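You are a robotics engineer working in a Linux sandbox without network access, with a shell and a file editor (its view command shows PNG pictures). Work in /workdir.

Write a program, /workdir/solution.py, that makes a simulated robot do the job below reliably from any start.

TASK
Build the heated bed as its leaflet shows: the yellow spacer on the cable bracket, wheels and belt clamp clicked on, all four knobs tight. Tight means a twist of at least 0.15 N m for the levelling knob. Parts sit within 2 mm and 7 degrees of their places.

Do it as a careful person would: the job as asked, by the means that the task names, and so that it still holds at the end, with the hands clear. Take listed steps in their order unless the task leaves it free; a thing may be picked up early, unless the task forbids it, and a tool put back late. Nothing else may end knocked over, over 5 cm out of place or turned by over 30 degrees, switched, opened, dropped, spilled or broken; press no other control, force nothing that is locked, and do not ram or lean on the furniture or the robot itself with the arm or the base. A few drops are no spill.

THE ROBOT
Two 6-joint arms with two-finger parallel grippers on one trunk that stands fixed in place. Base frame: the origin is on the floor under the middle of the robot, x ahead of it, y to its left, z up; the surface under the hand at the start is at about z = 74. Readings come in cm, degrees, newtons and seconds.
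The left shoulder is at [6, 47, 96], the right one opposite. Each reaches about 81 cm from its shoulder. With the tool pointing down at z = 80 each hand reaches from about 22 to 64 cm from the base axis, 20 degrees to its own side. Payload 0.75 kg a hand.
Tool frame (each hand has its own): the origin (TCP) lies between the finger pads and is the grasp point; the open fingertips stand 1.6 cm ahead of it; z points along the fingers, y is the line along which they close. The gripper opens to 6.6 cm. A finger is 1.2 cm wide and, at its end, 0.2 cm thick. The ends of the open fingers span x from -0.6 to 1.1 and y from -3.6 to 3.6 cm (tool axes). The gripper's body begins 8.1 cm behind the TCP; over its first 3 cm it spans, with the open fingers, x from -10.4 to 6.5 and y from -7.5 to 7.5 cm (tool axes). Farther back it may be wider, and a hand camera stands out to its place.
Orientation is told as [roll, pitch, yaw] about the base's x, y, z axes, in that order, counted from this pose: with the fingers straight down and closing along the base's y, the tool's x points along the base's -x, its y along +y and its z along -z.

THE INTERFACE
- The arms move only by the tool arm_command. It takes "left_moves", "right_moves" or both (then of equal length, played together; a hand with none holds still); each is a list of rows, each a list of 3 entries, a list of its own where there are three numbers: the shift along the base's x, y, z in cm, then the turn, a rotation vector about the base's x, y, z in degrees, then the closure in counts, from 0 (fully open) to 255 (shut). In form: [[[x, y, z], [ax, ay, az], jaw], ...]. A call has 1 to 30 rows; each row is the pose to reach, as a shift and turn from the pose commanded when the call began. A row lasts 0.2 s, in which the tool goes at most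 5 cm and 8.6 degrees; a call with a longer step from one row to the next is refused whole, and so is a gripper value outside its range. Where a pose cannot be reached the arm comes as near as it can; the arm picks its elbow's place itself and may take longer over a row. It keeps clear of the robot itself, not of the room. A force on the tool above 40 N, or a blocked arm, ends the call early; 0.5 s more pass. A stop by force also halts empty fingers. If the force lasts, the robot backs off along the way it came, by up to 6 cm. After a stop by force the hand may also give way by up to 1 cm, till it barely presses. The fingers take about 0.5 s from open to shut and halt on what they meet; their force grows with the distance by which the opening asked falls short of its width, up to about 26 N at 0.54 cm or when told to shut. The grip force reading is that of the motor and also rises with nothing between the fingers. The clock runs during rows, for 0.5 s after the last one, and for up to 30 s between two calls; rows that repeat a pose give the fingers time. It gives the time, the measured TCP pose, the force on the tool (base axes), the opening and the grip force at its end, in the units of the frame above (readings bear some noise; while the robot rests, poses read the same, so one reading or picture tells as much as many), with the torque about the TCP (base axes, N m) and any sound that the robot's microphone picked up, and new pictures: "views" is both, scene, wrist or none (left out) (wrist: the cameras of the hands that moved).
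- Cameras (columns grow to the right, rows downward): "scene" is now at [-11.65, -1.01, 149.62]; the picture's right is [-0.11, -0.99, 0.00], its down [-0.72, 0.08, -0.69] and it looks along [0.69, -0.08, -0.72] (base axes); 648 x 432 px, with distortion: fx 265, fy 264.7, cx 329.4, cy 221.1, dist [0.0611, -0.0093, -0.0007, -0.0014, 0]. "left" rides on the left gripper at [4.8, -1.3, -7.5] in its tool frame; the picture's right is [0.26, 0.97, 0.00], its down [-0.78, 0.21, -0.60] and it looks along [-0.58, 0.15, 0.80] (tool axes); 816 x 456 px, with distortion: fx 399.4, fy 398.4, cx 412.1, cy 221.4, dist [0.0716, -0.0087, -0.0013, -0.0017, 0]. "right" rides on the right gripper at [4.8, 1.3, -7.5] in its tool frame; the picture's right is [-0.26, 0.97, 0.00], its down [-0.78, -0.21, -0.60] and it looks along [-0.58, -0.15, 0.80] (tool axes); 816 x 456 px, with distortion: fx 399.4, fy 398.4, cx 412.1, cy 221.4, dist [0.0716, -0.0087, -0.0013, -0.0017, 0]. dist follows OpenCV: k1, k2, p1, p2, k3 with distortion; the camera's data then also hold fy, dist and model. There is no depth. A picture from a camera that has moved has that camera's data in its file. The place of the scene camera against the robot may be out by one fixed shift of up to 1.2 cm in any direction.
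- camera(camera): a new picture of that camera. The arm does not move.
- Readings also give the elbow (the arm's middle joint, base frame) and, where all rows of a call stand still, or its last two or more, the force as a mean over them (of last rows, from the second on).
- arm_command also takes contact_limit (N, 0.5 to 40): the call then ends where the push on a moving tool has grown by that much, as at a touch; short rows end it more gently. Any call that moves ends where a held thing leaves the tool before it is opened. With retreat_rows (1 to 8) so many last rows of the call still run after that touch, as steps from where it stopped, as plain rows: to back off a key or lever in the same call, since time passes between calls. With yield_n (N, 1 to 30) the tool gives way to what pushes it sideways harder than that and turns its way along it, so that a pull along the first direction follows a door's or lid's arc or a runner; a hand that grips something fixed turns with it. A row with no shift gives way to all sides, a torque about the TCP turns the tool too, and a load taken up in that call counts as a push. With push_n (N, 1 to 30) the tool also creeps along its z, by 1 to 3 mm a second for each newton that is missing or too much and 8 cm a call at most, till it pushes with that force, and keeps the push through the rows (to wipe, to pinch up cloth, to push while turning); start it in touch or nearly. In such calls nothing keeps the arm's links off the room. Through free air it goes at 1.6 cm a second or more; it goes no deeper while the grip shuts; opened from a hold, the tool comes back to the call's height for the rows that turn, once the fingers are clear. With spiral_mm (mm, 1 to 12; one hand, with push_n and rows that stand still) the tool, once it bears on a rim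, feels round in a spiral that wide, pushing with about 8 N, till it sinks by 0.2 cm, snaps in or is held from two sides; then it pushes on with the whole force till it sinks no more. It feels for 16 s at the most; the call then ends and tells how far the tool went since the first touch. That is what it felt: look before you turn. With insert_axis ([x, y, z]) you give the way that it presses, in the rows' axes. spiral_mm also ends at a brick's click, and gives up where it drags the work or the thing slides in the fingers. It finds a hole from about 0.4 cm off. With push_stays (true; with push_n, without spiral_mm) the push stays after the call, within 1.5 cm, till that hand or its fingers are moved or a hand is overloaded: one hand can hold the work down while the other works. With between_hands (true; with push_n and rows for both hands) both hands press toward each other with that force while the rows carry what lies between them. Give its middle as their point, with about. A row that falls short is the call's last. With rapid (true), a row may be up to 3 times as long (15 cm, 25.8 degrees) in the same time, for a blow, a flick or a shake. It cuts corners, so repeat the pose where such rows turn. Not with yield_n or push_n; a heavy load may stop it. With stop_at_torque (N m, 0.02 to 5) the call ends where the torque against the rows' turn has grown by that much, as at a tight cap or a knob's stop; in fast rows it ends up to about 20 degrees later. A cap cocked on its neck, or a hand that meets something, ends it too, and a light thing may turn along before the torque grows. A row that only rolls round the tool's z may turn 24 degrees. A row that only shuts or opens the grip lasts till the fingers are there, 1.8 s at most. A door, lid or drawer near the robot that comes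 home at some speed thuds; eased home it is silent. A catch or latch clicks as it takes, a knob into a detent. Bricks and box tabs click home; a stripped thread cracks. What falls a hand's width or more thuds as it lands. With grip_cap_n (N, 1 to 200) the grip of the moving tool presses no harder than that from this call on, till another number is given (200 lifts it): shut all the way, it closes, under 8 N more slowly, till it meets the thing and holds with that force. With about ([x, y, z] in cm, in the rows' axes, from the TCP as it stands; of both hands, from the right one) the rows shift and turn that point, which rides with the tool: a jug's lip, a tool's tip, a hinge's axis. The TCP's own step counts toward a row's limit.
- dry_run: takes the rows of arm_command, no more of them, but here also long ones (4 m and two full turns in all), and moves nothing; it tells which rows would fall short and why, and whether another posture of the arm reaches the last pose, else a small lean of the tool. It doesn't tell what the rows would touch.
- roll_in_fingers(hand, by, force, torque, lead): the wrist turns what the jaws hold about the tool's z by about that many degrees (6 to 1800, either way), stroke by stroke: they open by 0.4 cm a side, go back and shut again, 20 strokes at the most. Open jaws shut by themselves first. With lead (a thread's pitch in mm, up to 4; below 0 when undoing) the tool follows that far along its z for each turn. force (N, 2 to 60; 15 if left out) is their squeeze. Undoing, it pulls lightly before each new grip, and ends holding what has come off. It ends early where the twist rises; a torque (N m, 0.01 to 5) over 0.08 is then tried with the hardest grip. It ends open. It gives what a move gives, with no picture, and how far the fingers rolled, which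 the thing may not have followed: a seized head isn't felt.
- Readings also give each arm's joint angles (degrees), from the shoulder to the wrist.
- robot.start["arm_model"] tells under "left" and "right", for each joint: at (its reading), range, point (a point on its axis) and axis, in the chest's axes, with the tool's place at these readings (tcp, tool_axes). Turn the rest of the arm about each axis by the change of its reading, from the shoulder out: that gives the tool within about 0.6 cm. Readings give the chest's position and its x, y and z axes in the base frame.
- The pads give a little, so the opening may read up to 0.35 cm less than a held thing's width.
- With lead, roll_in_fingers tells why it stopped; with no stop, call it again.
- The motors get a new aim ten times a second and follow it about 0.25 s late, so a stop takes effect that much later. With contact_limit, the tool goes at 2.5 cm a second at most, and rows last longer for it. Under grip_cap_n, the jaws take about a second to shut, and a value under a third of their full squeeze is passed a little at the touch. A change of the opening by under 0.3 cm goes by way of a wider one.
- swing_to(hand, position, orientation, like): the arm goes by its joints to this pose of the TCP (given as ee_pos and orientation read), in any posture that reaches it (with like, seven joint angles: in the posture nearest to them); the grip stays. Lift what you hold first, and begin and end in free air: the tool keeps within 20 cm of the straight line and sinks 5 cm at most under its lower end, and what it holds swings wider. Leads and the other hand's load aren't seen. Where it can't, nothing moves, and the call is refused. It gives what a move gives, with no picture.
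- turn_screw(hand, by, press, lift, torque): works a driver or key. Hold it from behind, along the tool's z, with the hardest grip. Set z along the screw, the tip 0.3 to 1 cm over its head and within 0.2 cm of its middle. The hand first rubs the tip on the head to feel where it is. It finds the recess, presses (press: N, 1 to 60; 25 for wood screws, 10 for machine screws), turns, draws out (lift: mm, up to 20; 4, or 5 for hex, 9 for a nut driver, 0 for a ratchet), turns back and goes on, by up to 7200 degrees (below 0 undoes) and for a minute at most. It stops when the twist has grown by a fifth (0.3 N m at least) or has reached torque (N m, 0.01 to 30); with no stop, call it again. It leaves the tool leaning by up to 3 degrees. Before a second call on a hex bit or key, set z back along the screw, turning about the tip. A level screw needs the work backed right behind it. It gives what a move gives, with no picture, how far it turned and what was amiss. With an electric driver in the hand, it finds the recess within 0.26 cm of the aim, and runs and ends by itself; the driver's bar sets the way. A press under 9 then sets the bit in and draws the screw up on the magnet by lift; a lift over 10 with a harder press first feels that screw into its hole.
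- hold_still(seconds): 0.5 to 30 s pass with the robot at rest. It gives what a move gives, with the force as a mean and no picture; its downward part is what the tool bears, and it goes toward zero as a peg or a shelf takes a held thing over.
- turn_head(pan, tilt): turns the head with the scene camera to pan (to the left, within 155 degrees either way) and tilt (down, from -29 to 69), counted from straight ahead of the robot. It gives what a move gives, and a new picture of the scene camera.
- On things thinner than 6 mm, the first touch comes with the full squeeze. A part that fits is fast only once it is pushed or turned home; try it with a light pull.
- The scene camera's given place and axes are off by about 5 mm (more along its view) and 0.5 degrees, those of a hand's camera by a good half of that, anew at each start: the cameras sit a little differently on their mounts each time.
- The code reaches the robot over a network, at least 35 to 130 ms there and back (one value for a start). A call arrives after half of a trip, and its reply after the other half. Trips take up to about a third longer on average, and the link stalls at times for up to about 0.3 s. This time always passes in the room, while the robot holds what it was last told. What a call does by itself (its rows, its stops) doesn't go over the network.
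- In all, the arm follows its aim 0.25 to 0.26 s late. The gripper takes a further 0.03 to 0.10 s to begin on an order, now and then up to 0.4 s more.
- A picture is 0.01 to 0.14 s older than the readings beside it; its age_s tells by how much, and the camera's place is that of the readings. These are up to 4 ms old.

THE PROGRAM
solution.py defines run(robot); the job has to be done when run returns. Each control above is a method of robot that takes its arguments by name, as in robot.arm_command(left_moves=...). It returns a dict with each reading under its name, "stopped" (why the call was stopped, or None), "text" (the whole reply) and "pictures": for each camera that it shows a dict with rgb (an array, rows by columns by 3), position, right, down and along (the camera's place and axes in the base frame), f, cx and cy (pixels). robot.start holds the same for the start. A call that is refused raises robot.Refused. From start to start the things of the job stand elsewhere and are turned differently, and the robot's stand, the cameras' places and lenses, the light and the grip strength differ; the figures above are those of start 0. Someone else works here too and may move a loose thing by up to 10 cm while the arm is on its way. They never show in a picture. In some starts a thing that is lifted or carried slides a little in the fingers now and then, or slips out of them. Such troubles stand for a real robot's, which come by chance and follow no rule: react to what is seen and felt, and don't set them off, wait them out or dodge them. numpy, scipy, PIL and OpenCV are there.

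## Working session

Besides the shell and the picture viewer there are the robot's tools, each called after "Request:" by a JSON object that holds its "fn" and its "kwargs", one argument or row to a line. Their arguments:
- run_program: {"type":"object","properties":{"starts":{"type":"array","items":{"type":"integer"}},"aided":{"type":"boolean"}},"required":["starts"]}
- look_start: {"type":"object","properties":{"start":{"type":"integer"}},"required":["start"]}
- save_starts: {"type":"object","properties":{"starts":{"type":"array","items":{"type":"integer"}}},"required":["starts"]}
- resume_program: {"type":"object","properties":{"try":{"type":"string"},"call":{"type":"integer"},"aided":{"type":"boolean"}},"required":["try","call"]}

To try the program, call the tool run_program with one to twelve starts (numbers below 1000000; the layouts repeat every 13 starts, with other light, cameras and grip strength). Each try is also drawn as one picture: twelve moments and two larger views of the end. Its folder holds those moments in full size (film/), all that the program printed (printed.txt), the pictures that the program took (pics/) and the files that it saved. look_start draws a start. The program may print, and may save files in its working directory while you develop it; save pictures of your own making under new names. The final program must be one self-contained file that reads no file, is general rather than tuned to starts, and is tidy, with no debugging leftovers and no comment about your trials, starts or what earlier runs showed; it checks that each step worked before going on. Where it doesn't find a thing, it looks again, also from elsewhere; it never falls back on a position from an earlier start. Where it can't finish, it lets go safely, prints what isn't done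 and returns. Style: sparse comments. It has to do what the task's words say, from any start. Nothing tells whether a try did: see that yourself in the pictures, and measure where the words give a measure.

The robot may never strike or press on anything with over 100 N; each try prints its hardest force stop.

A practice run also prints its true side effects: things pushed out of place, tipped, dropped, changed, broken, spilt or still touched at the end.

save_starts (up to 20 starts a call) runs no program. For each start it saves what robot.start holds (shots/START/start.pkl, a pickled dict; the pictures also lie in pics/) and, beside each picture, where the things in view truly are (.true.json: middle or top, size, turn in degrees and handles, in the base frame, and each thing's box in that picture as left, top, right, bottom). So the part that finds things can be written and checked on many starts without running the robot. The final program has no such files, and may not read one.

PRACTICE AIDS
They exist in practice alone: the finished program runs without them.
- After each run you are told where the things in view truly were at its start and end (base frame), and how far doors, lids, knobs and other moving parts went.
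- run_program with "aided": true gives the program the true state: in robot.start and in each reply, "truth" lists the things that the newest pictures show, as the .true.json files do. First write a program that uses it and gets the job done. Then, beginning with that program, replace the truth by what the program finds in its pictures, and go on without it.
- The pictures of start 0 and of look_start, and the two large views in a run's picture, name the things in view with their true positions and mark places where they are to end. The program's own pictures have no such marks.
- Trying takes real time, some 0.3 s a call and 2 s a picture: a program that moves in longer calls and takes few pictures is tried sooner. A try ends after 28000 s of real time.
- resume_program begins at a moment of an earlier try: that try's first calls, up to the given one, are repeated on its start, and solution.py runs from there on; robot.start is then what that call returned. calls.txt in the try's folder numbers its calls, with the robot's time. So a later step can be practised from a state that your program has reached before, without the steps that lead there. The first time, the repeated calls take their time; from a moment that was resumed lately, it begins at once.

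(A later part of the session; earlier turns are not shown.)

```bash
cd /workdir; cat src/s5_arm.py
```

```text
# ---------------------------------------------------------------- arms

class Trouble(Exception):
    pass


class Link:
    """The robot, its latest readings, and how many snaps it has heard."""

    def __init__(self, robot):
        self.robot, self.reply, self.snaps = robot, robot.start, 0

    def call(self, name, **arguments):
        try:
            reply = getattr(self.robot, name)(**arguments)
        except self.robot.Refused as refusal:
            raise Trouble(f"{name} was refused: {refusal}") from None
        self.reply = {**self.reply, **reply}
        self.snaps += any(sound in str(reply.get("heard")) for sound in ("snap", "click"))
        return reply


class Arm:
    """Works in true poses: the calibration links them to the motors' readings, the lag model to the commands."""

    FRICTION = np.array([0.22, 0.78, 0.5, 0.1, 0.12, 0.25])
    SOFTNESS = np.array([0, 0.00216, 0.00252, 0.055, 0.0155, 0])
    LOW = TABLE + 3.5
    LOWEST = np.array([-170, -100, 20, -120, 8, -168])
    HIGHEST = np.array([170, 69, 172, 120, 122, 168])

    def __init__(self, link, name):
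        self.link, self.name, self.side = link, name, 1 if name == "right" else -1
        self.stated_mount = inv(self.reading()) @ stated_pose(link.robot.start["pictures"][name])
        self.calibrate(np.zeros(15))
        self.doubt = 0.5
        self.load = self.held = self.pinch = None
        self.way = np.ones(6)
        self.learnt, self.habits = np.zeros((2, 6)), np.zeros((2, 6))
        self.aim = forward(self.side, self.motors() - self.sag(self.motors()))
        if norm(difference(self.aim, pose(R=TOOL_DOWN))[3:]) < 1.0:
            self.aim[:3, :3] = TOOL_DOWN
        self.jaw = 0

    def calibrate(self, values):
        self.calibration = values
        self.offsets, self.base = values[:6], pose(values[12:15])
        self.mount = nudged(self.stated_mount, values[6:12])

    def read(self, key):
        return np.array(self.link.reply[f"{self.name}_{key}"], float)

    def reading(self):
        R = Rotation.from_euler("xyz", self.read("orientation"), degrees=True).as_matrix()
        return pose(self.read("ee_pos"), R @ TOOL_DOWN)

    def motors(self):
        return joints(self.side, self.reading())

    def tool_at(self, q):
        return self.base @ forward(self.side, q + self.offsets)

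    @property
    def tool(self):
        return self.tool_at(self.motors())

    @property
    def width(self):
        return float(self.read("width"))

    @property
    def holding(self):
        return bool(self.load) and self.width > 0.6 * self.pinch.width

    def solve(self, T):
        q = joints(self.side, inv(self.base) @ T) - self.offsets
        q[5] = wrap(q[5])
        return q

    def reaches(self, T, limit=REACH):
        q = self.solve(T)
        return (stretch(self.side, inv(self.base) @ T) < limit
                and bool(np.all((q > self.LOWEST) & (q < self.HIGHEST))))

    def posed(self, point, roll=0.0, lean=0.0):
        """Tool at the point, leaning away from the shoulder, rolled from where the camera is on the near side."""
        return pose(point, rot_z(heading(point - shoulder(self.side))) @ rot_y(-lean) @ rot_z(roll) @ TOOL_DOWN)

    def sag(self, q):
        T, points, axes = chain(self.side, q)
        weights = np.where(np.arange(6)[:, None] < 3, points[3], T[:3, 3])
        levers = (axes * np.cross(weights - points, -UP)).sum(axis=1)
        return levers * [0, 0.026, 0.025, 0.035, 0.016, 0]

    def lag(self, q, way):
        """How far the joints stay from their command while they slide this way."""
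        return self.sag(q) - self.FRICTION * way + self.learnt[(way > 0).astype(int), np.arange(6)]

    def rows(self, commands):
        """Joint commands as poses that are no further apart than a row may go."""
        last, poses = joints(self.side, self.aim), []
        for q in commands:
            step = difference(forward(self.side, q), forward(self.side, last))
            count = int(max(norm(step[:3]) / 4.3, norm(step[3:]) / 7.8)) + 1
            poses += [forward(self.side, last + (q - last) * (k + 1) / count) for k in range(count)]
            last = q
        return poses

    def relative(self, poses):
        steps = [difference(T, self.aim) for T in poses]
        return [[step[:3].tolist(), step[3:].tolist(), int(self.jaw)] for step in steps]

    def play(self, poses, **options):
        """Runs one call; returns whether it ended at the torque asked for. Any other stop is trouble."""
        reply = self.link.call("arm_command", **{f"{self.name}_moves": self.relative(poses)}, **options)
        self.aim = poses[-1]
        stopped = reply["stopped"] or ("out of reach" in reply["text"] and "a pose was out of reach")
        if stopped:
            q = self.motors()
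            self.aim = forward(self.side, q - self.sag(q))
            if not ("stop_at_torque" in options and "torque" in stopped):
                raise Trouble(f"the {self.name} arm stopped: {stopped}")
        return bool(stopped)

    def send(self, commands):
        poses = self.rows(commands)
        for k in range(0, len(poses), 28):
            self.play(poses[k:k + 28])

    def roll(self, angle, step, **options):
        """Turns the wrist alone; clockwise, seen from above, for a positive angle."""
        count = max(1, int(np.ceil(abs(angle) / step)))
        return self.play([self.aim @ flat(0, 0, 0, angle * (k + 1) / count) for k in range(count)], **options)

    def push(self, shift, step):
        """Shifts the command, which the tool follows as far as nothing holds it."""
        count = int(norm(shift) / step) + 1
        poses = [shifted(self.aim, shift * (k + 1) / count) for k in range(count)]
        self.send([joints(self.side, T) for T in poses + poses[-1:]])

    def line(self, start, end, step):
        """Joint poses on a straight line; the wrist rolls evenly."""
        A, B = self.tool_at(start), self.tool_at(end)
        count = int(max(norm(B[:3, 3] - A[:3, 3]) / step, np.abs(end - start)[3:].max() / 7.0)) + 1
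        path = []
        for s in np.arange(1, count + 1) / count:
            axis = unit(A[:3, 2] * (1 - s) + B[:3, 2] * s)
            q = self.solve(pose(A[:3, 3] * (1 - s) + B[:3, 3] * s, onto(A[:3, 2], axis) @ A[:3, :3]))
            q[5] = start[5] * (1 - s) + end[5] * s
            path.append(q)
        return path

    def plan(self, targets, step):
        """Commands that take the tool through the targets, and the way each joint slides last."""
        last, way = self.motors(), self.way.copy()
        turned, commands = last.copy(), []
        for target in targets:
            end = self.solve(target)
            for q in self.line(last, end, step):
                way = np.where((q - turned) * way < -0.12, -way, way)
                turned = np.where((q - turned) * way > 0, q, turned)
                commands.append(q - self.lag(q, way))
            last = end
        return commands, way

    def move(self, *targets, step=3.5, rest=1, free=True):
        commands, self.way = self.plan(targets, step)
        before = self.motors()
        self.send(commands + commands[-1:] * rest)
        error = self.motors() - self.solve(targets[-1])
        slid = free * (np.abs(self.motors() - before) > 2.0)
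        self.learnt[(self.way > 0).astype(int), np.arange(6)] += 0.3 * np.clip(error, -0.5, 0.5) * slid

    def lift(self, height):
        self.move(shifted(self.tool, height * UP), step=1.0, rest=0, free=False)

    def land(self, T, trim, shaken, sink=0.0, rise=2.5):
        """Comes down on T, always in the same manner, so that friction acts alike each time.

        Near the table, where the elbow would hardly move, the stroke slants outward. The shaken joints, which
        the stroke doesn't move, are first slid into place from one side.
        """
        q = self.solve(T)
        low = T[2, 3] < self.LOW
        back = UP - 0.22 * low * unit((T[:3, 3] - shoulder(self.side)) * [1, 1, 0])
        self.way = np.array([1.0, 1, -1 if low else 1, 1, -1, 1])
        end = forward(self.side, q + trim - self.lag(q, self.way * [0, 1, 1, 1, 1, 1]))
        heights = [*np.arange(rise, 0.2 - sink, -0.5), -sink]
        top, *stroke = [joints(self.side, shifted(end, z * back)) for z in heights]
        shake = 1.4 * shaken * np.array([1, 0, 0, 1, 0, 1])
        before = [top, top - shake, top - shake, top - shake / 2, top, top] if shake.any() else [top] * 3
        self.send(before + stroke + stroke[-1:])

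    def correction(self, T, point, tolerance):
        """How many tolerances a point of the tool is off, and the change of the fewest joints that mends that."""
        _, points, axes = chain(self.side, self.motors() + self.offsets)
        miss = difference(self.tool @ pose(point), T @ pose(point)) / tolerance
        rates = np.c_[np.radians(np.cross(axes, apply(self.tool, point) - points)), axes].T / tolerance[:, None]
        for more in ([], [3], [5], [3, 5], [0, 3, 5]):
            used, change = [1, 2, 4, *more], np.zeros(6)
            normal = rates[:, used].T @ rates[:, used] + 0.3 * np.eye(len(used))
            change[used] = np.linalg.solve(normal, -rates[:, used].T @ miss)
            if norm(miss + rates @ change) < 0.7:
                break
        return norm(miss), change

    def settle(self, T, point, tolerance, tries=5, trim=None, landed=False):
        """Lands on T until the point is within the tolerance; returns the joints' trim, to be given next time."""
        fresh, habit = trim is None, self.habits[int(T[2, 3] < self.LOW)]
        shaken, trim = np.array([0, 0, 0, 1, 0, 1]) * (not landed), habit.copy() if fresh else trim
        for attempt in range(tries):
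            if attempt or not landed:
                self.land(T, trim, shaken)
            miss, change = self.correction(T, point, np.asarray(tolerance))
            if fresh and not attempt:
                habit += 0.4 * np.clip(change, -0.4, 0.4) * [0, 1, 1, 0, 1, 0]
            say('   land', difference(self.tool @ pose(point), T @ pose(point)), round(miss, 1), change)
            if miss < 1 or attempt == tries - 1:
                break
            shaken, trim = change != 0, trim + (0.8 if attempt < 2 else 0.5) * change
        return trim

    def steady(self):
        """After a landing, raises the command to where friction holds nothing, so that the tool won't creep."""
        self.send([joints(self.side, self.aim) - self.FRICTION * [0, 1, 1, 0, 0, 0]])

    def press(self, start, force):
        """Bears straight down with about this force on what the tool touches under the joint command start."""
        T, points, axes = chain(self.side, self.motors())
        give = self.SOFTNESS * (axes * np.cross(T[:3, 3] - points, -UP)).sum(axis=1)
        now = joints(self.side, self.aim)
        self.send([now + (start + force * give - now) * s for s in (0.25, 0.5, 0.75, 1, 1, 1)])

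    def set_jaw(self, width):
        self.jaw = int(round(255 * np.clip(1 - width / OPEN, 0, 1)))

    def grip(self, width):
        self.set_jaw(width)
        self.play([self.aim] * 3)

    def allowed(self, T):
        """Whether the arm can come down to T without meeting the robot itself."""
        path = [shifted(T, max(2.0, CRUISE - T[2, 3]) * UP), T]
        commands = self.line(self.motors(), self.solve(path[0]), 12.0)[1::3] + [self.solve(P) for P in path]
        poses = [forward(self.side, q - self.sag(q)) for q in commands]
        return "fall short" not in self.link.call("dry_run", **{f"{self.name}_moves": self.relative(poses)})["text"]

    def travel(self, T):
        """Goes to T over everything that lies on the table."""
        ends = [self.tool, T]
        far = norm((ends[0] - T)[:2, 3]) > 1.0 or norm(difference(*ends)[3:]) > 10
        self.move(*[shifted(P, (CRUISE - P[2, 3]) * UP) for P in ends if far and P[2, 3] < CRUISE], T)

    def look(self):
        picture = self.link.call("camera", camera=self.name)["pictures"][self.name]
        if self.load:
            self.load.T = self.tool @ self.held
        return View(picture, self.tool @ self.mount, [(finger_shape(self.width), self.tool, self.doubt)])

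    def viewing(self, point, distance, roll=0.0, lean=0.0, above=0.15):
        """A reachable tool pose from which the camera sees the point ahead of the fingers."""
        sight = self.mount[:3, 3] + distance * unit(self.mount[:3, 2] - above * self.mount[:3, 1])
        for more in range(0, 60, 3):
            T = self.posed(np.asarray(point, float), roll, lean + more)
            T = shifted(T, -T[:3, :3] @ sight)
            if self.reaches(T):
                return T
        return None
```

```bash
cd /workdir; cat src/s7_world.py
```

```text
# ---------------------------------------------------------------- the table

CELL, MAP_CORNER, MAP_SIZE = 0.2, np.array([10.0, -65.0]), (400, 650)
TRAIL = 24.0


def cells(points):
    index = np.rint((np.asarray(points)[..., :2] - MAP_CORNER) / CELL).astype(np.int32)
    return np.clip(index, 0, np.array(MAP_SIZE, np.int32) - 1)


def on_map(layer, points):
    index = cells(points)
    return layer[index[..., 0], index[..., 1]]


def grown(layer, margin):
    size = 2 * int(round(margin / CELL)) + 1
    return cv2.dilate(layer, cv2.getStructuringElement(cv2.MORPH_ELLIPSE, (size, size)))


def bridged(layer, margin):
    return 1 - grown(1 - grown(layer, margin), margin)


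def relief(things):
    """The height of the things over each cell of the table, 0 where there is none."""
    heights = np.zeros(MAP_SIZE, np.float32)
    solids = [apply(thing.T, corners) for thing in things for corners in thing.shape.corners]
    for corners in sorted(solids, key=lambda c: c[:, 2].max()):
        cv2.fillConvexPoly(heights, cv2.convexHull(cells(corners)[:, ::-1].copy()), float(corners[:, 2].max()))
    return heights


class Thing:
    def __init__(self, kind, T, shape=None):
        self.kind, self.T, self.shape = kind, T, shape or kind.shape

    @property
    def middle(self):
        return apply(self.T, self.kind.middle)


class Room:
    """Tells how well a gripper fits between the things."""

    MARGINS = (0.2, 0.5, 1.0)

    def __init__(self, heights):
        self.layers = [grown(heights, margin) for margin in self.MARGINS]

    def space(self, points):
        """0 where the points would hit something, up to 3 where they stay well clear."""
        return sum(bool(np.all(points[:, 2] > on_map(layer, points) + 0.08)) for layer in self.layers)


class Grip:
    """A way to take a thing; hold is the tool's pose in the thing's frame."""

    def __init__(self, arm, thing, pinch, facing, lean, skew):
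        self.arm, self.thing, self.pinch, self.lean, self.skew = arm, thing, pinch, lean, skew
        self.hold, self.cost = pinch.hold(facing + skew, lean), abs(lean) + abs(skew) / 2

    @property
    def tool(self):
        return self.thing.T @ self.hold


class Seat:
    """A part's place on the bed, and how far above it the part first meets its peg."""

    def __init__(self, name, kind, T, entry):
        self.name, self.kind, self.T, self.entry = name, kind, T, entry
        self.part, self.fast = None, False
        self.turned, self.idle_twists = 0.0, [0.12]

    def turns(self):
        period = self.kind.period or 15
        return [self.T @ flat(0, 0, 0, yaw) for yaw in range(0, 360, period)]


def leaflet_steps():
    def on_screw(name, kind, k, z):
        return Seat(name, kind, flat(*SCREWS[k], z), SCREW_TOP - z)

    return [
        [on_screw("the bracket", BRACKET, 0, PLATE_TOP)],
        [on_screw("the yellow spacer", SHORT_SPACER, 0, DECK - SHORT_SPACER.height)]
        + [on_screw(f"orange spacer {k}", TALL_SPACER, k, PLATE_TOP) for k in (1, 2, 3)],
        [Seat("the carriage", CARRIAGE, flat(0, 0, DECK), SCREW_TOP - DECK)],
        [Seat(f"wheel {k + 1}", WHEEL, flat(*STUDS[k], DECK + STUD_SHOULDER), STUD_TOP - STUD_SHOULDER)
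         for k in range(4)],
        [Seat("the belt clamp", CLAMP, flat(0, 0, DECK + CARRIAGE_TOP), PIN_TOP - CARRIAGE_TOP)],
        [on_screw(f"knob {k + 1}", KNOB, k, DECK + CARRIAGE_TOP) for k in range(4)],
    ]


# ---------------------------------------------------------------- finding things

def map_points(z):
    return np.dstack([*(MAP_CORNER[:, None, None] + CELL * np.indices(MAP_SIZE)), np.full(MAP_SIZE, z)])


def shadow(view, things):
    """The cells of the table that the things hide from the view."""
    layer = np.zeros(MAP_SIZE, np.uint8)
    for thing in things:
        for corners in thing.shape.corners:
            outline = cells(view.cast(view.project(apply(thing.T, corners)), TABLE))
            cv2.fillConvexPoly(layer, cv2.convexHull(outline[:, ::-1].copy()), 1)
    return layer


def hull_of(layer):
    return cv2.fillConvexPoly(np.zeros_like(layer), cv2.convexHull(cv2.findNonZero(layer)), 1)


def depth_in(layer):
    return cv2.distanceTransform(np.uint8(layer), cv2.DIST_L2, 5) * CELL


class Chart:
    """What the head camera tells of the table: where it is bare, and how high the other things on it may be."""

    def __init__(self, view, bed):
        self.view = view
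        pixels = view.project(map_points(TABLE))
        rough = sample(norm(view.slope(1.0), axis=3).sum(axis=2), pixels) > 4.5
        smooth = np.uint8(depth_in(~rough & view.within(pixels)) > 0.3)
        count, labels = cv2.connectedComponents(smooth, connectivity=4)
        plate = shadow(view, [bed])
        votes = np.bincount(labels[(grown(plate, 3.0) > grown(plate, 1.5)) & (smooth > 0)], minlength=count)
        table = np.uint8(votes[labels] > 0.06 * votes.sum())
        lab = sample(view.lab, pixels)
        alike = norm((lab - np.median(lab[table > 0], axis=0)) / [12, 4, 4], axis=2) < 1
        x, y, width, height = cv2.boundingRect(table)
        table[y:y + height, x:x + width] |= (smooth & alike)[y:y + height, x:x + width]
        self.seen_bare = grown(table, 0.5)
        self.wood = np.uint8(sample(view.tint(WOOD), pixels) > 0.4)
        self.explain([bed])

    def explain(self, things):
        """Takes the known things off the chart. Under the carriage there may be the table or the wooden rest."""
        table = hull_of(self.seen_bare)
        level = shadow(self.view, [thing for thing in things if thing.kind is not CARRIAGE])
        carriage = shadow(self.view, [thing for thing in things if thing.kind is CARRIAGE])
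        wood = self.wood & ~grown(level, 0.8)
        self.bare = bridged(self.seen_bare | grown(level, 1.4), 0.4) & table & ~wood
        self.maybe_bare = self.bare | (grown(carriage, 1.4) & table & ~wood)
        self.low = bridged(self.maybe_bare | (grown(np.uint8(depth_in(wood | carriage) > 1.6), 3.6) & table), 1.0)
        depth = depth_in((self.low | wood) == 0) * (map_points(0)[..., 0] > 45)
        self.heights = np.float32(TABLE + 1.8 * depth) * grown(np.uint8(depth > 4.5), 3.6)
        self.area = grown(table, 4.0) * (self.heights == 0)


def patches(view, kind):
    """The middle and the size, in pixels, of each patch that has about the colour of such a part."""
    if kind.shape.colour:
        mask = view.tint(kind.shape.colour) > 0.5
    else:
        light = np.uint8(2.5 * view.lab[..., 0])
        around = cv2.medianBlur(light, 71).astype(np.float32)
        mask = (light < 0.62 * around) | (light > np.maximum(2.2 * around, around + 60))
    for outline in cv2.findContours(np.uint8(mask), cv2.RETR_CCOMP, cv2.CHAIN_APPROX_NONE)[0]:
        moments = cv2.moments(cv2.convexHull(outline))
        if moments["m00"] > 30:
            yield np.array([moments["m10"], moments["m01"]]) / moments["m00"], moments["m00"]


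def colour_share(view, thing, others):
    """How much of the thing, where the view shows it, has its colour."""
    inner = np.vstack([(corners + 1.5 * corners.mean(axis=0)) / 2.5 for corners in thing.shape.corners])
    inner = apply(thing.T, inner)
    inner = inner[view.shows(inner, others)]
    return float(np.mean(sample(view.tint(thing.shape.colour), view.project(inner)[None]) > 0.4)) if len(inner) else 0.0


def carriage_guesses(view, area):
    starts = [flat(x, y, TABLE + 0.5, yaw) for x in (33, 45, 57) for y in range(-42, 43, 12) for yaw in range(0, 90, 6)]
    guesses = []
    for _, T in sweep(view, CARRIAGE.shape, starts, grid(8.5, 0.6), 1.5, most=80):
        if on_map(area, T[:3, 3]) and all(norm((T - other)[:2, 3]) > 3 for other in guesses):
            guesses.append(T)
    return guesses[:6]


def footprint(*things):
    return np.uint8(relief(things) > 0)


def trailed(T, screw, shifts):
    """Rows of x, y and yaw at which the plate ends when one screw is pulled straight by each of the shifts."""
    pin = apply(T, (*screw, 0))[:2]
    tail = T[:2, 3] - pin
    before = np.radians(wrap(heading(tail) - np.degrees(np.arctan2(-shifts[:, 1], -shifts[:, 0]))))
    swing = 2 * np.arctan(np.tan(before / 2) * np.exp(-norm(shifts, axis=1) / TRAIL)) - before
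    middle = complex(*pin) + shifts @ [1, 1j] + complex(*tail) * np.exp(1j * swing)
    return np.c_[middle.real, middle.imag, yaw_of(T) + np.degrees(swing)]
```

```bash
cd /workdir; cat src/s8_job.py
```

```text
# ---------------------------------------------------------------- looking

class Surveyor:
    """Knows where the things are."""

    POSTURES = ((0, 0, 32), (0, -18, 24), (0, 20, 22), (-75, 0, 28), (-150, 15, 24), (75, 0, 28), (150, 15, 24),
                (110, 5, 30), (35, -10, 28), (-35, 10, 26), (-110, 5, 30))
    TOURS = ((0, [(26, 4), (58, 6), (62, 24), (46, 30), (29, 27)]),
             (0, [(28, 38), (46, 40), (62, 36), (56, 16), (42, 10), (28, 14)]),
             (70, [(26, 8), (28, 30), (44, 32), (62, 28), (60, 8), (44, 8)]))

    def __init__(self, robot):
        self.link = Link(robot)
        self.arms = Arm(self.link, "left"), Arm(self.link, "right")
        self.steps = leaflet_steps()
        self.seats = [seat for step in self.steps for seat in step]
        self.bed = self.chart = self.active = self.head = None
        self.loose, self.lost = [], True
        self.setbacks, self.chance = 0, np.random.default_rng(0)

    def things(self, *left_out):
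        waiting = [seat.part for seat in self.seats if seat.part and not seat.fast]
        return [thing for thing in [self.bed, *self.loose, *waiting] if thing not in left_out]

    def screens(self, thing):
        return [(other.shape, other.T, 0.1) for other in self.things(thing)
                if self.bed in (other, thing) or norm(other.middle - thing.middle) < other.kind.radius + 9]

    def room(self, *left_out):
        return Room(np.maximum(relief(self.things(*left_out)), self.chart.heights))

    def nearer(self, point):
        return self.arms[int(point[1] < 0)]

    def park(self, arm):
        T = arm.posed(np.array([27.0, -52.0 * arm.side, 96.0]))
        if norm((arm.tool - T)[:3, 3]) > 5:
            arm.travel(T)

    def use(self, arm):
        if self.active not in (None, arm):
            self.park(self.active)
        self.active = arm

    def overview(self):
        for arm in sorted(self.arms, key=lambda arm: arm is not self.active):
            self.park(arm)
        self.active = None
        return View(self.link.call("turn_head", pan=0, tilt=50)["pictures"]["scene"], self.head)

    def view_from(self, arm, point, distance=32, roll=0, lean=-20):
        T = arm.viewing(point, distance, roll, lean)
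        if T is None or T[2, 3] < CRUISE or Room(self.chart.heights).space(apply(T, gripper_points(0, OPEN))) < 3:
            return None
        self.use(arm)
        arm.travel(T)
        return arm.look()

    # ------------------------------------------------------------ following things

    def refit(self, view, thing, radius, angle, tilt=0.4, rise=0.1):
        """The thing's pose in the view, given that it is within about the radius and the angle of where it was."""
        others, T = self.screens(thing), thing.T
        distance = norm(view.eye - T[:3, 3]) if thing.kind else view.eye[2] - T[2, 3]
        blur = float(np.clip(round(radius * 40 / distance), 1.5, 4))
        middle = pose(thing.kind.middle if thing.kind else (0, 0, 0))
        step = min(8.0, 3 * blur * distance / 400 / np.radians(norm(np.vstack(thing.shape.corners), axis=1).max()))
        turns = sorted(np.arange(-int(angle / step), int(angle / step) + 1) * step, key=abs)
        starts = [T @ middle @ flat(0, 0, 0, a) @ inv(middle) for a in turns]
        prior = belief([radius, radius, rise], [tilt, tilt, max(angle, 0.3)])
        return search(view, thing.shape, starts, grid(radius, max(radius / 20, 0.04)), blur, prior, None, others)

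    def track_bed(self, view, radius, angle):
        """The bed's pose as this view has it, with the view's own small errors."""
        for radius, angle in ((radius, angle), (2.5, 8)):
            found = self.refit(view, self.bed, radius, angle, tilt=0.25)
            say('  bed', difference(found.T, self.bed.T), round(found.match, 2), found.count)
            if found.match >= 0.4 and found.count >= 15:
                self.bed.T = flat(*found.T[:2, 3], TABLE, yaw_of(found.T))
                return found.T
        raise Trouble("the plate is not where it was seen")

    def track(self, view, thing, radius, angle):
        tilted = thing.kind is CARRIAGE
        angle = min(angle, thing.kind.period / 2)
        found = self.refit(view, thing, radius, angle, tilt=3 if tilted else 0.5, rise=0.5 if tilted else 0.02)
        say('  track', thing.kind.name, difference(found.T, thing.T), round(found.match, 2), found.count)
        if found.match < 0.5 or found.count < 25:
            raise Trouble(f"the {thing.kind.name} is not where it was seen")
        yaw = yaw_of(found.T if thing.kind.period else thing.T)
        thing.T = found.T if tilted else flat(*found.T[:2, 3], thing.T[2, 3], yaw)

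    def track_load(self, arm, view, radius):
        """Updates how the load sits in the fingers."""
        thing, axes = arm.load, arm.tool[:3, :3]
        if not arm.holding:
            raise Trouble(f"the {thing.kind.name} has slipped out")
        view.screens = [(shape, T, -0.03) for shape, T, _ in view.screens]
        guess = arm.tool @ arm.held
        prior = belief([0.3, 0.15, 0.1], [2, 4, 5 if thing.kind is KNOB else 1.5], axes)
        lever = np.eye(6)
        lever[:3, 3:] = np.radians(np.cross(np.eye(3), guess[:3, :3] @ arm.pinch.point).T)
        found = search(view, thing.shape, [guess], grid(radius, 0.04, axes.T[:2]), 1.5, lever.T @ prior @ lever, guess)
        view.screens = [(shape, T, arm.doubt) for shape, T, _ in view.screens]
        say('  load', difference(inv(arm.tool) @ found.T, arm.held), round(found.match, 2), found.count)
        if found.match >= 0.4:
            arm.held, thing.T = inv(arm.tool) @ found.T, found.T

    # ------------------------------------------------------------ finding things

    def calibrate(self):
        """Finds the plate, and learns the errors of both arms from how their cameras see it."""
        scene = self.overview()
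        found = plate_in_scene(scene)
        T = by_connector(scene, found.T) if found.count else None
        if T is None:
            raise Trouble("the plate was not found")
        self.bed, sights = Thing(None, flat(*T[:2, 3], TABLE, yaw_of(T)), PLATE), []
        self.chart = Chart(scene, self.bed)
        for arm in self.arms:
            count, arm.doubt = 0, 0.5
            for roll, lean, distance in self.POSTURES:
                view = self.view_from(arm, self.bed.T[:3, 3], distance, roll, lean) if count < 7 else None
                if view is None:
                    continue
                found = fit_plate(view, arm.tool, self.bed.T, (9, 4, 3, 2)[min(count, 3)])
                if found.match >= 0.42:
                    sights.append(sight_of(arm, view, found))
                    self.bed.T, errors = solve_calibration(self.arms, sights, self.bed.T)
                    count += 1
                say(' calib', arm.name, roll, lean, round(found.match, 2), found.count)
            say(' calibration', count, arm.calibration, errors.round(1) if count else '')
            if count < 5 or np.sum(errors > 5) > 1:
                raise Trouble(f"the {self.active.name} hand's views of the plate disagree")
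            arm.doubt = 0.12
        found = fit(scene, PLATE, self.bed.T, belief([3, 3, 0.01], [0.01, 0.01, 3]), spans=(6, 5, 4, 4))
        self.head = self.bed.T @ inv(found.T) @ scene.camera

    def find_bed(self):
        scene = self.overview()
        found = plate_in_scene(scene)
        if not found.count:
            raise Trouble("the plate was not found")
        before = self.bed.T
        T = flat(*found.T[:2, 3], TABLE, yaw_of(before) + wrap(yaw_of(found.T) - yaw_of(before), 90))
        if norm(difference(T, before) / [1, 1, 1, 3, 3, 3]) > 1.5:
            turned = by_connector(scene, T)
            self.bed.T = T if turned is None else turned
        self.chart = Chart(scene, self.bed)
        arm = next(arm for arm in (self.nearer(T[:3, 3]), *self.arms) if not arm.load)
        view = self.view_from(arm, self.bed.T[:3, 3], 28)
        if view is None:
            raise Trouble("the plate is out of the hands' sight")
        self.track_bed(view, 1.5, 4)

    def find_carriage(self):
        for T in carriage_guesses(self.chart.view, self.chart.area & ~footprint(self.bed)):
            view = self.view_from(self.nearer(T[:3, 3]), T[:3, 3], 30)
            fits = [self.refit(view, Thing(CARRIAGE, T @ flat(0, 0, 0, yaw)), 2.5, 8, 6, 1) for yaw in (0, 90) if view]
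            say(' carriage?', T[:3, 3], [(round(f.match, 2), f.count) for f in fits])
            for found in fits:
                if found.match > 0.5 and found.count > 120:
                    self.loose.append(Thing(CARRIAGE, found.T))
                    return

    def sightings(self, view, kind):
        """The parts of this kind that the view shows on the table or on the bed, each with how well it matches."""
        floors = np.maximum(cv2.medianBlur(relief([self.bed]), 5), TABLE)
        for pixel, size in patches(view, kind):
            for z in TABLE + np.array([DECK + CARRIAGE_TOP, PLATE_TOP, 0]):
                middle = view.cast(pixel, z + kind.middle[2])
                if on_map(floors, middle) > z - 0.1 and (z < TABLE + 1 or self.steps[2][0].fast):
                    break
            thing = Thing(kind, pose(middle - kind.middle))
            expected = cv2.contourArea(cv2.convexHull(np.float32(view.project(apply(thing.T, kind.corners)))))
            if norm(middle - view.eye) < 55 and on_map(self.chart.area, middle) and 0.25 < size / expected < 2:
                found = self.refit(view, thing, 1.0, kind.period / 2)
                thing.T = flat(*found.T[:2, 3], z, yaw_of(found.T))
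                share = colour_share(view, thing, self.screens(thing)) if kind.shape.colour else 1
                if found.count >= 35 and found.match * min(1, share / 0.8) > 0.57:
                    yield found.match, thing

    def survey(self):
        """Finds all the loose parts anew, from more sides as long as some are missing."""
        first = self.nearer(np.mean([thing.middle for thing in self.loose], axis=0)) if self.loose else self.arms[0]
        self.loose, seen = [], []
        wanted = {kind: sum(seat.kind is kind and not seat.part for seat in self.seats) for kind in KINDS}
        if wanted.pop(CARRIAGE):
            self.find_carriage()
        self.chart.explain(self.things())

        def best(kind, least):
            chosen = []
            for match, thing in sorted(seen, key=lambda item: -item[0]):
                if thing.kind is kind and match > least and all(norm(thing.middle - c.middle) > 1.4 for c in chosen):
                    chosen.append(thing)
            return chosen[:wanted[kind]]

        stops = [(arm, (x, -y * arm.side, TABLE), roll) for roll, points in self.TOURS
                 for arm in sorted(self.arms, key=lambda arm: arm is not first) for x, y in points]
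        for k, (arm, point, roll) in enumerate(stops):
            missing = [kind for kind in wanted if len(best(kind, 0.7 if k < 10 else 0.62)) < wanted[kind]]
            view = self.view_from(arm, point, roll=roll) if missing else None
            for kind in missing if view else []:
                seen += self.sightings(view, kind)
        self.loose += [thing for kind in wanted for thing in best(kind, 0)]
        self.chart.explain(self.things())
        say('SURVEY', ' '.join(f'{t.kind.name[:3]}{t.middle[:2].round(1)}' for t in self.loose), 'missing', [k.name for k in missing])


# ---------------------------------------------------------------- handling

class Handler(Surveyor):
    """Takes things from place to place."""

    def rate(self, arm, tool, points, room, slack=0.0):
        """The cost of a tool pose, or None where it is out of reach or hits something."""
        if not (arm.reaches(tool, REACH - 0.3 + slack) and arm.reaches(shifted(tool, 6 * UP), REACH + 0.4 + slack)):
            return None
        points = apply(tool, points) + slack * UP
        space = room.space(points) if points[-600:, 2].min() > TABLE + 1 else 0
        q = arm.solve(tool)
        strain = np.interp(stretch(arm.side, tool), (57, 58.2, 60), (0, 3, 30))
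        return (3 - space) ** 2 * 5 + abs(q[5]) / 25 + abs(q[3]) / 10 + strain if space else None

    def grips(self, thing, leans, room, any_way=False):
        """The possible ways to take the thing, cheapest first: with its first pinch and squarely, or in any way."""
        grips, pinches = [], thing.kind.pinches
        skews = (0, 12, -12, 24, -24, 36, -36) if any_way and len(pinches) > 1 else (0,)
        for pinch, skew in itertools.product(pinches if any_way else pinches[:1], skews):
            points = gripper_points(pinch.width, pinch.opening(skew))
            for arm, lean, facing in itertools.product(self.arms, leans, pinch.headings):
                grip = Grip(arm, thing, pinch, facing, lean, skew)
                cost = self.rate(arm, grip.tool, points, room)
                if cost is not None:
                    grip.cost += cost + 3 * pinches.index(pinch) + self.setbacks * self.chance.uniform(0, 10)
                    grips.append(grip)
        return sorted(grips, key=lambda grip: grip.cost)

    def ends(self, arm, pinch, hold, places, room, slack=0.0):
        """The first of the places, given as (cost, place), that suit this hold; the best comes first."""
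        points = gripper_points(pinch.width, pinch.width + 1.1)
        rated = ((cost, self.rate(arm, place @ hold, points, room, slack), place) for cost, place in places
                 if stretch(arm.side, place @ hold) < REACH + 1)
        fitting = itertools.islice(((a + b, place) for a, b, place in rated if b is not None), 80)
        return sorted(fitting, key=lambda item: item[0])

    def places_at(self, seat):
        return [(0, self.bed.T @ T) for T in seat.turns()]

    def cleared(self, arm, tool):
        if tool[0, 3] > 36:
            return True
        self.use(arm)
        return arm.allowed(tool)

    def direct(self, thing, seat, room):
        """The grips that bring the thing to the seat, cheapest first."""
        grips, ends = [], {}
        for grip in self.grips(thing, range(-seat.kind.lean, seat.kind.lean + 1, 5), room):
            key = (grip.arm, grip.lean) if seat.kind.period <= 30 else grip
            if key not in ends:
                ends[key] = self.ends(grip.arm, grip.pinch, grip.hold, self.places_at(seat), room)
            if ends[key]:
                grip.cost += ends[key][0][0]
                grips.append(grip)
        return sorted(grips, key=lambda grip: grip.cost)

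    def free_places(self, thing, keep_out, bound_for=None):
        """Where the thing could be set down, best first, as (cost, place).

        Bound for one of some arms, given with a cost each, it has to come within its reach and may stand on the plate.
        """
        heights, kind = relief(self.things(thing)), thing.kind
        floors = [(0.0, 0, self.chart.bare * (heights == 0))]
        if kind is CARRIAGE:
            floors.append((REST_TOP, 6, self.chart.low * (heights == 0)))
        elif bound_for:
            plate = grown(footprint(self.bed), 1.0 * (kind is KNOB))
            floors.append((PLATE_TOP, 15 if kind is WHEEL else 3, plate * (heights < TABLE + PLATE_TOP + 0.01)))
        middle = kind.middle * [1, 1, 0]
        outline = map_points(0)[footprint(Thing(kind, pose((40, 0, 1) - middle))) > 0] - (40, 0, 0)
        outline, places = outline[np.linspace(0, len(outline) - 1, 150).astype(int)], []
        for level, extra, floor in floors:
            depth, every = depth_in(floor * (keep_out == 0)), 3 if level == PLATE_TOP else 6
            spots = map_points(TABLE + level)[::every, ::every][depth[::every, ::every] > 1.2]
            reach = [(norm((spots - shoulder(arm.side))[:, :2], axis=1), cost)
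                     for arm, cost in (bound_for or dict.fromkeys(self.arms, 0)).items()]
            costs = np.min([cost + np.maximum(far - 54, 0) + 1e3 * (far > 58.5) for far, cost in reach], axis=0)
            costs += extra + np.maximum(30 - spots[:, 0], 0) + 0.15 * norm(spots - thing.middle, axis=1)
            usable = (costs < 1e3) & (spots[:, 0] > 25.5)
            spots, costs = spots[usable], costs[usable]
            for yaw in range(0, 360, 30 if kind is KNOB else 15):
                clear = on_map(depth, spots[:, None] + outline @ rot_z(yaw).T).min(axis=1)
                rated = costs + 4 * np.maximum(3 - clear, 0)
                places += [(rated[k], spots[k], yaw) for k in np.flatnonzero(clear > 0.7)]
        places.sort(key=lambda item: item[0])
        return [(cost, flat(*spot, yaw) @ pose(-middle)) for cost, spot, yaw in places[:8000]]

    def move_aside(self, things, keep_out=0, seat=None):
        """Takes one of the things to a free place, from which it can get to the seat if one is given.

        Returns whether there was a way.
        """
        plans, bound_for = [], None
        if seat:
            there = Thing(seat.kind, self.bed.T @ seat.T)
            bound_for = {grip.arm: grip.cost for grip in self.direct(there, seat, self.room())[::-1]}
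        for thing in things:
            room, places, tried = self.room(thing), self.free_places(thing, keep_out, bound_for), []
            for grip in self.grips(thing, range(0, 26 if thing.kind is CARRIAGE else 51, 5), room, any_way=True)[:150]:
                key = grip.arm, grip.pinch, grip.lean
                if key not in tried and len(tried) < 6 and self.cleared(grip.arm, grip.tool):
                    tried.append(key)
                    ends = self.ends(grip.arm, grip.pinch, grip.hold, places, room)
                    plans += [(grip.cost + cost, grip, place, room) for cost, place in ends[:40:2]]
        checked = []
        for cost, grip, place, room in sorted(plans, key=lambda plan: plan[0])[:60]:
            onward = [onward.cost for onward in self.direct(Thing(seat.kind, place), seat, room)] if seat else [0]
            if onward and self.cleared(grip.arm, place @ grip.hold):
                checked.append((cost + onward[0], grip, place))
            if len(checked) == (6 if seat else 1):
                break
        if checked:
            cost, grip, place = min(checked, key=lambda plan: plan[0])
            say('ASIDE', grip.thing.kind.name, grip.arm.name, 'lean', grip.lean, 'skew', grip.skew, 'w', grip.pinch.width, grip.thing.middle, '->', place[:3, 3], round(cost), 't', self.link.reply['t'])
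            self.pick(grip)
            self.put(grip.arm, place, grip.skew)
        return bool(checked)

    def set_down(self, arm):
        thing = arm.load
        for _, place in self.ends(arm, arm.pinch, inv(arm.held), self.free_places(thing, 0), self.room(thing)):
            if self.cleared(arm, place @ inv(arm.held)):
                return self.put(arm, place)
        raise Trouble(f"there is no room for the {thing.kind.name}")

    # ------------------------------------------------------------ taking and leaving

    @staticmethod
    def backed_off(tool, distance):
        back = tool @ pose((0, 0, -distance))
        return shifted(back, max(0.0, 0.9 * distance - (back - tool)[2, 3]) * UP)

    def close_on(self, grip):
        arm, pinch = grip.arm, grip.pinch
        arm.set_jaw(pinch.opening(grip.skew))
        tip = np.array([pinch.pad, 0, FINGERTIP])
        arm.settle(grip.tool, tip, [0.2, 0.2, 0.15, 2, 2, 2])
        arm.grip(0)
        say('  gripped', arm.width, 'tips', apply(arm.tool, tip) - apply(grip.thing.T, pinch.point))
        if not max(-0.45, -pinch.width / 2) < arm.width + 0.12 - pinch.width < 0.45 + abs(grip.skew) / 25:
            raise Trouble(f"the fingers missed the {grip.thing.kind.name}")

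    def take(self, grip):
        arm, thing = grip.arm, grip.thing
        self.use(arm)
        arm.set_jaw(OPEN)
        for distance, radius in ((9.0, 2.0), (4.5, 1.2))[thing.kind is not CARRIAGE:]:
            arm.travel(self.backed_off(grip.tool, distance))
            self.track(arm.look(), thing, radius, 15)
        self.close_on(grip)

    def pick(self, grip):
        arm, thing = grip.arm, grip.thing
        self.take(grip)
        arm.load, arm.held, arm.pinch = thing, inv(arm.tool) @ thing.T, grip.pinch
        arm.held[1, 3] -= apply(arm.held, grip.pinch.point)[1]
        arm.lift(3.0)

    def release(self, arm):
        """Lets go, and looks at the place from above."""
        kind, tool = arm.load.kind, arm.tool
        arm.load.T, arm.load = tool @ arm.held, None
        arm.grip(min(OPEN, arm.width + 1.1))
        arm.lift(kind.height + 0.6)
        arm.set_jaw(OPEN)
        arm.move(self.backed_off(tool, 4.5))
        return arm.look()

    def put(self, arm, place, skew=0):
        thing, tool = arm.load, place @ inv(arm.held)
        arm.travel(shifted(tool, 3.5 * UP))
        self.track_load(arm, arm.look(), 0.5)
        tool = place @ inv(arm.held)
        arm.settle(shifted(tool, 0.35 * UP), arm.held[:3, 3], [0.3, 0.3, 0.15, 2, 2, 6], tries=3)
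        self.lower(arm, place if place[2, 3] < TABLE + 1 else shifted(place, -REST_TOP * UP), 0.7, 0.15)
        view = self.release(arm)
        thing.T = flat(*thing.T[:2, 3], place[2, 3], yaw_of(thing.T))
        if thing.kind is not CARRIAGE:
            self.track(view, thing, 1.2, 15 + abs(skew))

    @staticmethod
    def lower(arm, place, most, step):
        """Lets the load down, by the most at a time, till it has got to the place or bears lightly on something."""
        gap = (arm.tool @ arm.held - place)[2, 3]
        for _ in range(5):
            depth = min(max(gap, 0) + 0.3, most)
            arm.push(-depth * UP, step)
            before, gap = gap, (arm.tool @ arm.held - place)[2, 3]
            say('  lowered', difference(arm.tool @ arm.held, place), arm.read('force'))
            if gap < 0.1 or before - gap < 0.3 * depth:
                break

    def watch(self, arm, slide, radius, angle):
        """Looks at the load and the bed. Returns the bed's pose, and whether the hand could stay where it was."""
        view = arm.look()
        self.track_load(arm, view, slide)
        seen = len(edges_in(view, self.bed.shape, self.bed.T, self.screens(self.bed))[0]) >= 50
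        if not seen:
            here = arm.tool
            arm.travel(shifted(here, 9.0 * unit(here[:3, 0] * [1, 1, 0]) + max(0.0, CRUISE - here[2, 3]) * UP))
            view = arm.look()
        return self.track_bed(view, radius, angle), seen

    def mate(self, arm, seat):
        """Brings the load over its peg and down until it has entered; returns its place."""
        thing, kind = arm.load, seat.kind
        ends = self.ends(arm, arm.pinch, inv(arm.held), self.places_at(seat), self.room(thing), 0.5)
        place = next((place for _, place in ends if self.cleared(arm, place @ inv(arm.held))), None)
        if place is None:
            raise Trouble(f"{seat.name} cannot be reached with this grip")
        home = inv(self.bed.T) @ place

        def tool_at(bed, height):
            return shifted(bed @ home, height * UP) @ inv(arm.held)

        arm.travel(tool_at(self.bed.T, seat.entry + 3.5))
        bed, stayed = self.watch(arm, 0.5, 0.8, 3)
        tolerance = [0.07, 0.07, 0.2, 2.5, 2.5, {CARRIAGE: 0.3, BRACKET: 1.0, CLAMP: 1.5}.get(kind, 6.0)]
        trim = aimed = None
        for attempt, offset in enumerate([(0, 0)] * 4 + [*circle((0, 0), 0.12, 5), *circle((0, 0), 0.22, 7)]):
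            hover = shifted(tool_at(bed, seat.entry + 0.45), (*offset, 0))
            if not stayed:
                arm.move(shifted(hover, 3.0 * UP))
            landed = stayed and attempt > 0
            trim = trim + arm.solve(aimed) - arm.solve(hover) if landed else trim
            trim, aimed = arm.settle(hover, arm.held[:3, 3], tolerance, trim=trim, landed=landed), hover
            if attempt or not stayed:
                arm.land(hover, trim, 0, sink=1.05, rise=2.45)
                off = difference(arm.tool @ arm.held, bed @ home)
                say('  peck', attempt, off, arm.read('force'), 'IN' if off[2] < seat.entry - 0.3 else 'BLOCKED')
                if off[2] < seat.entry - 0.3:
                    return bed @ home
                arm.land(hover, trim, 0)
            bed, stayed = self.watch(arm, 0.15, *((0.4, 1.5) if attempt or not stayed else (0.15, 0.5)))
        raise Trouble(f"{seat.name} would not go on")
```

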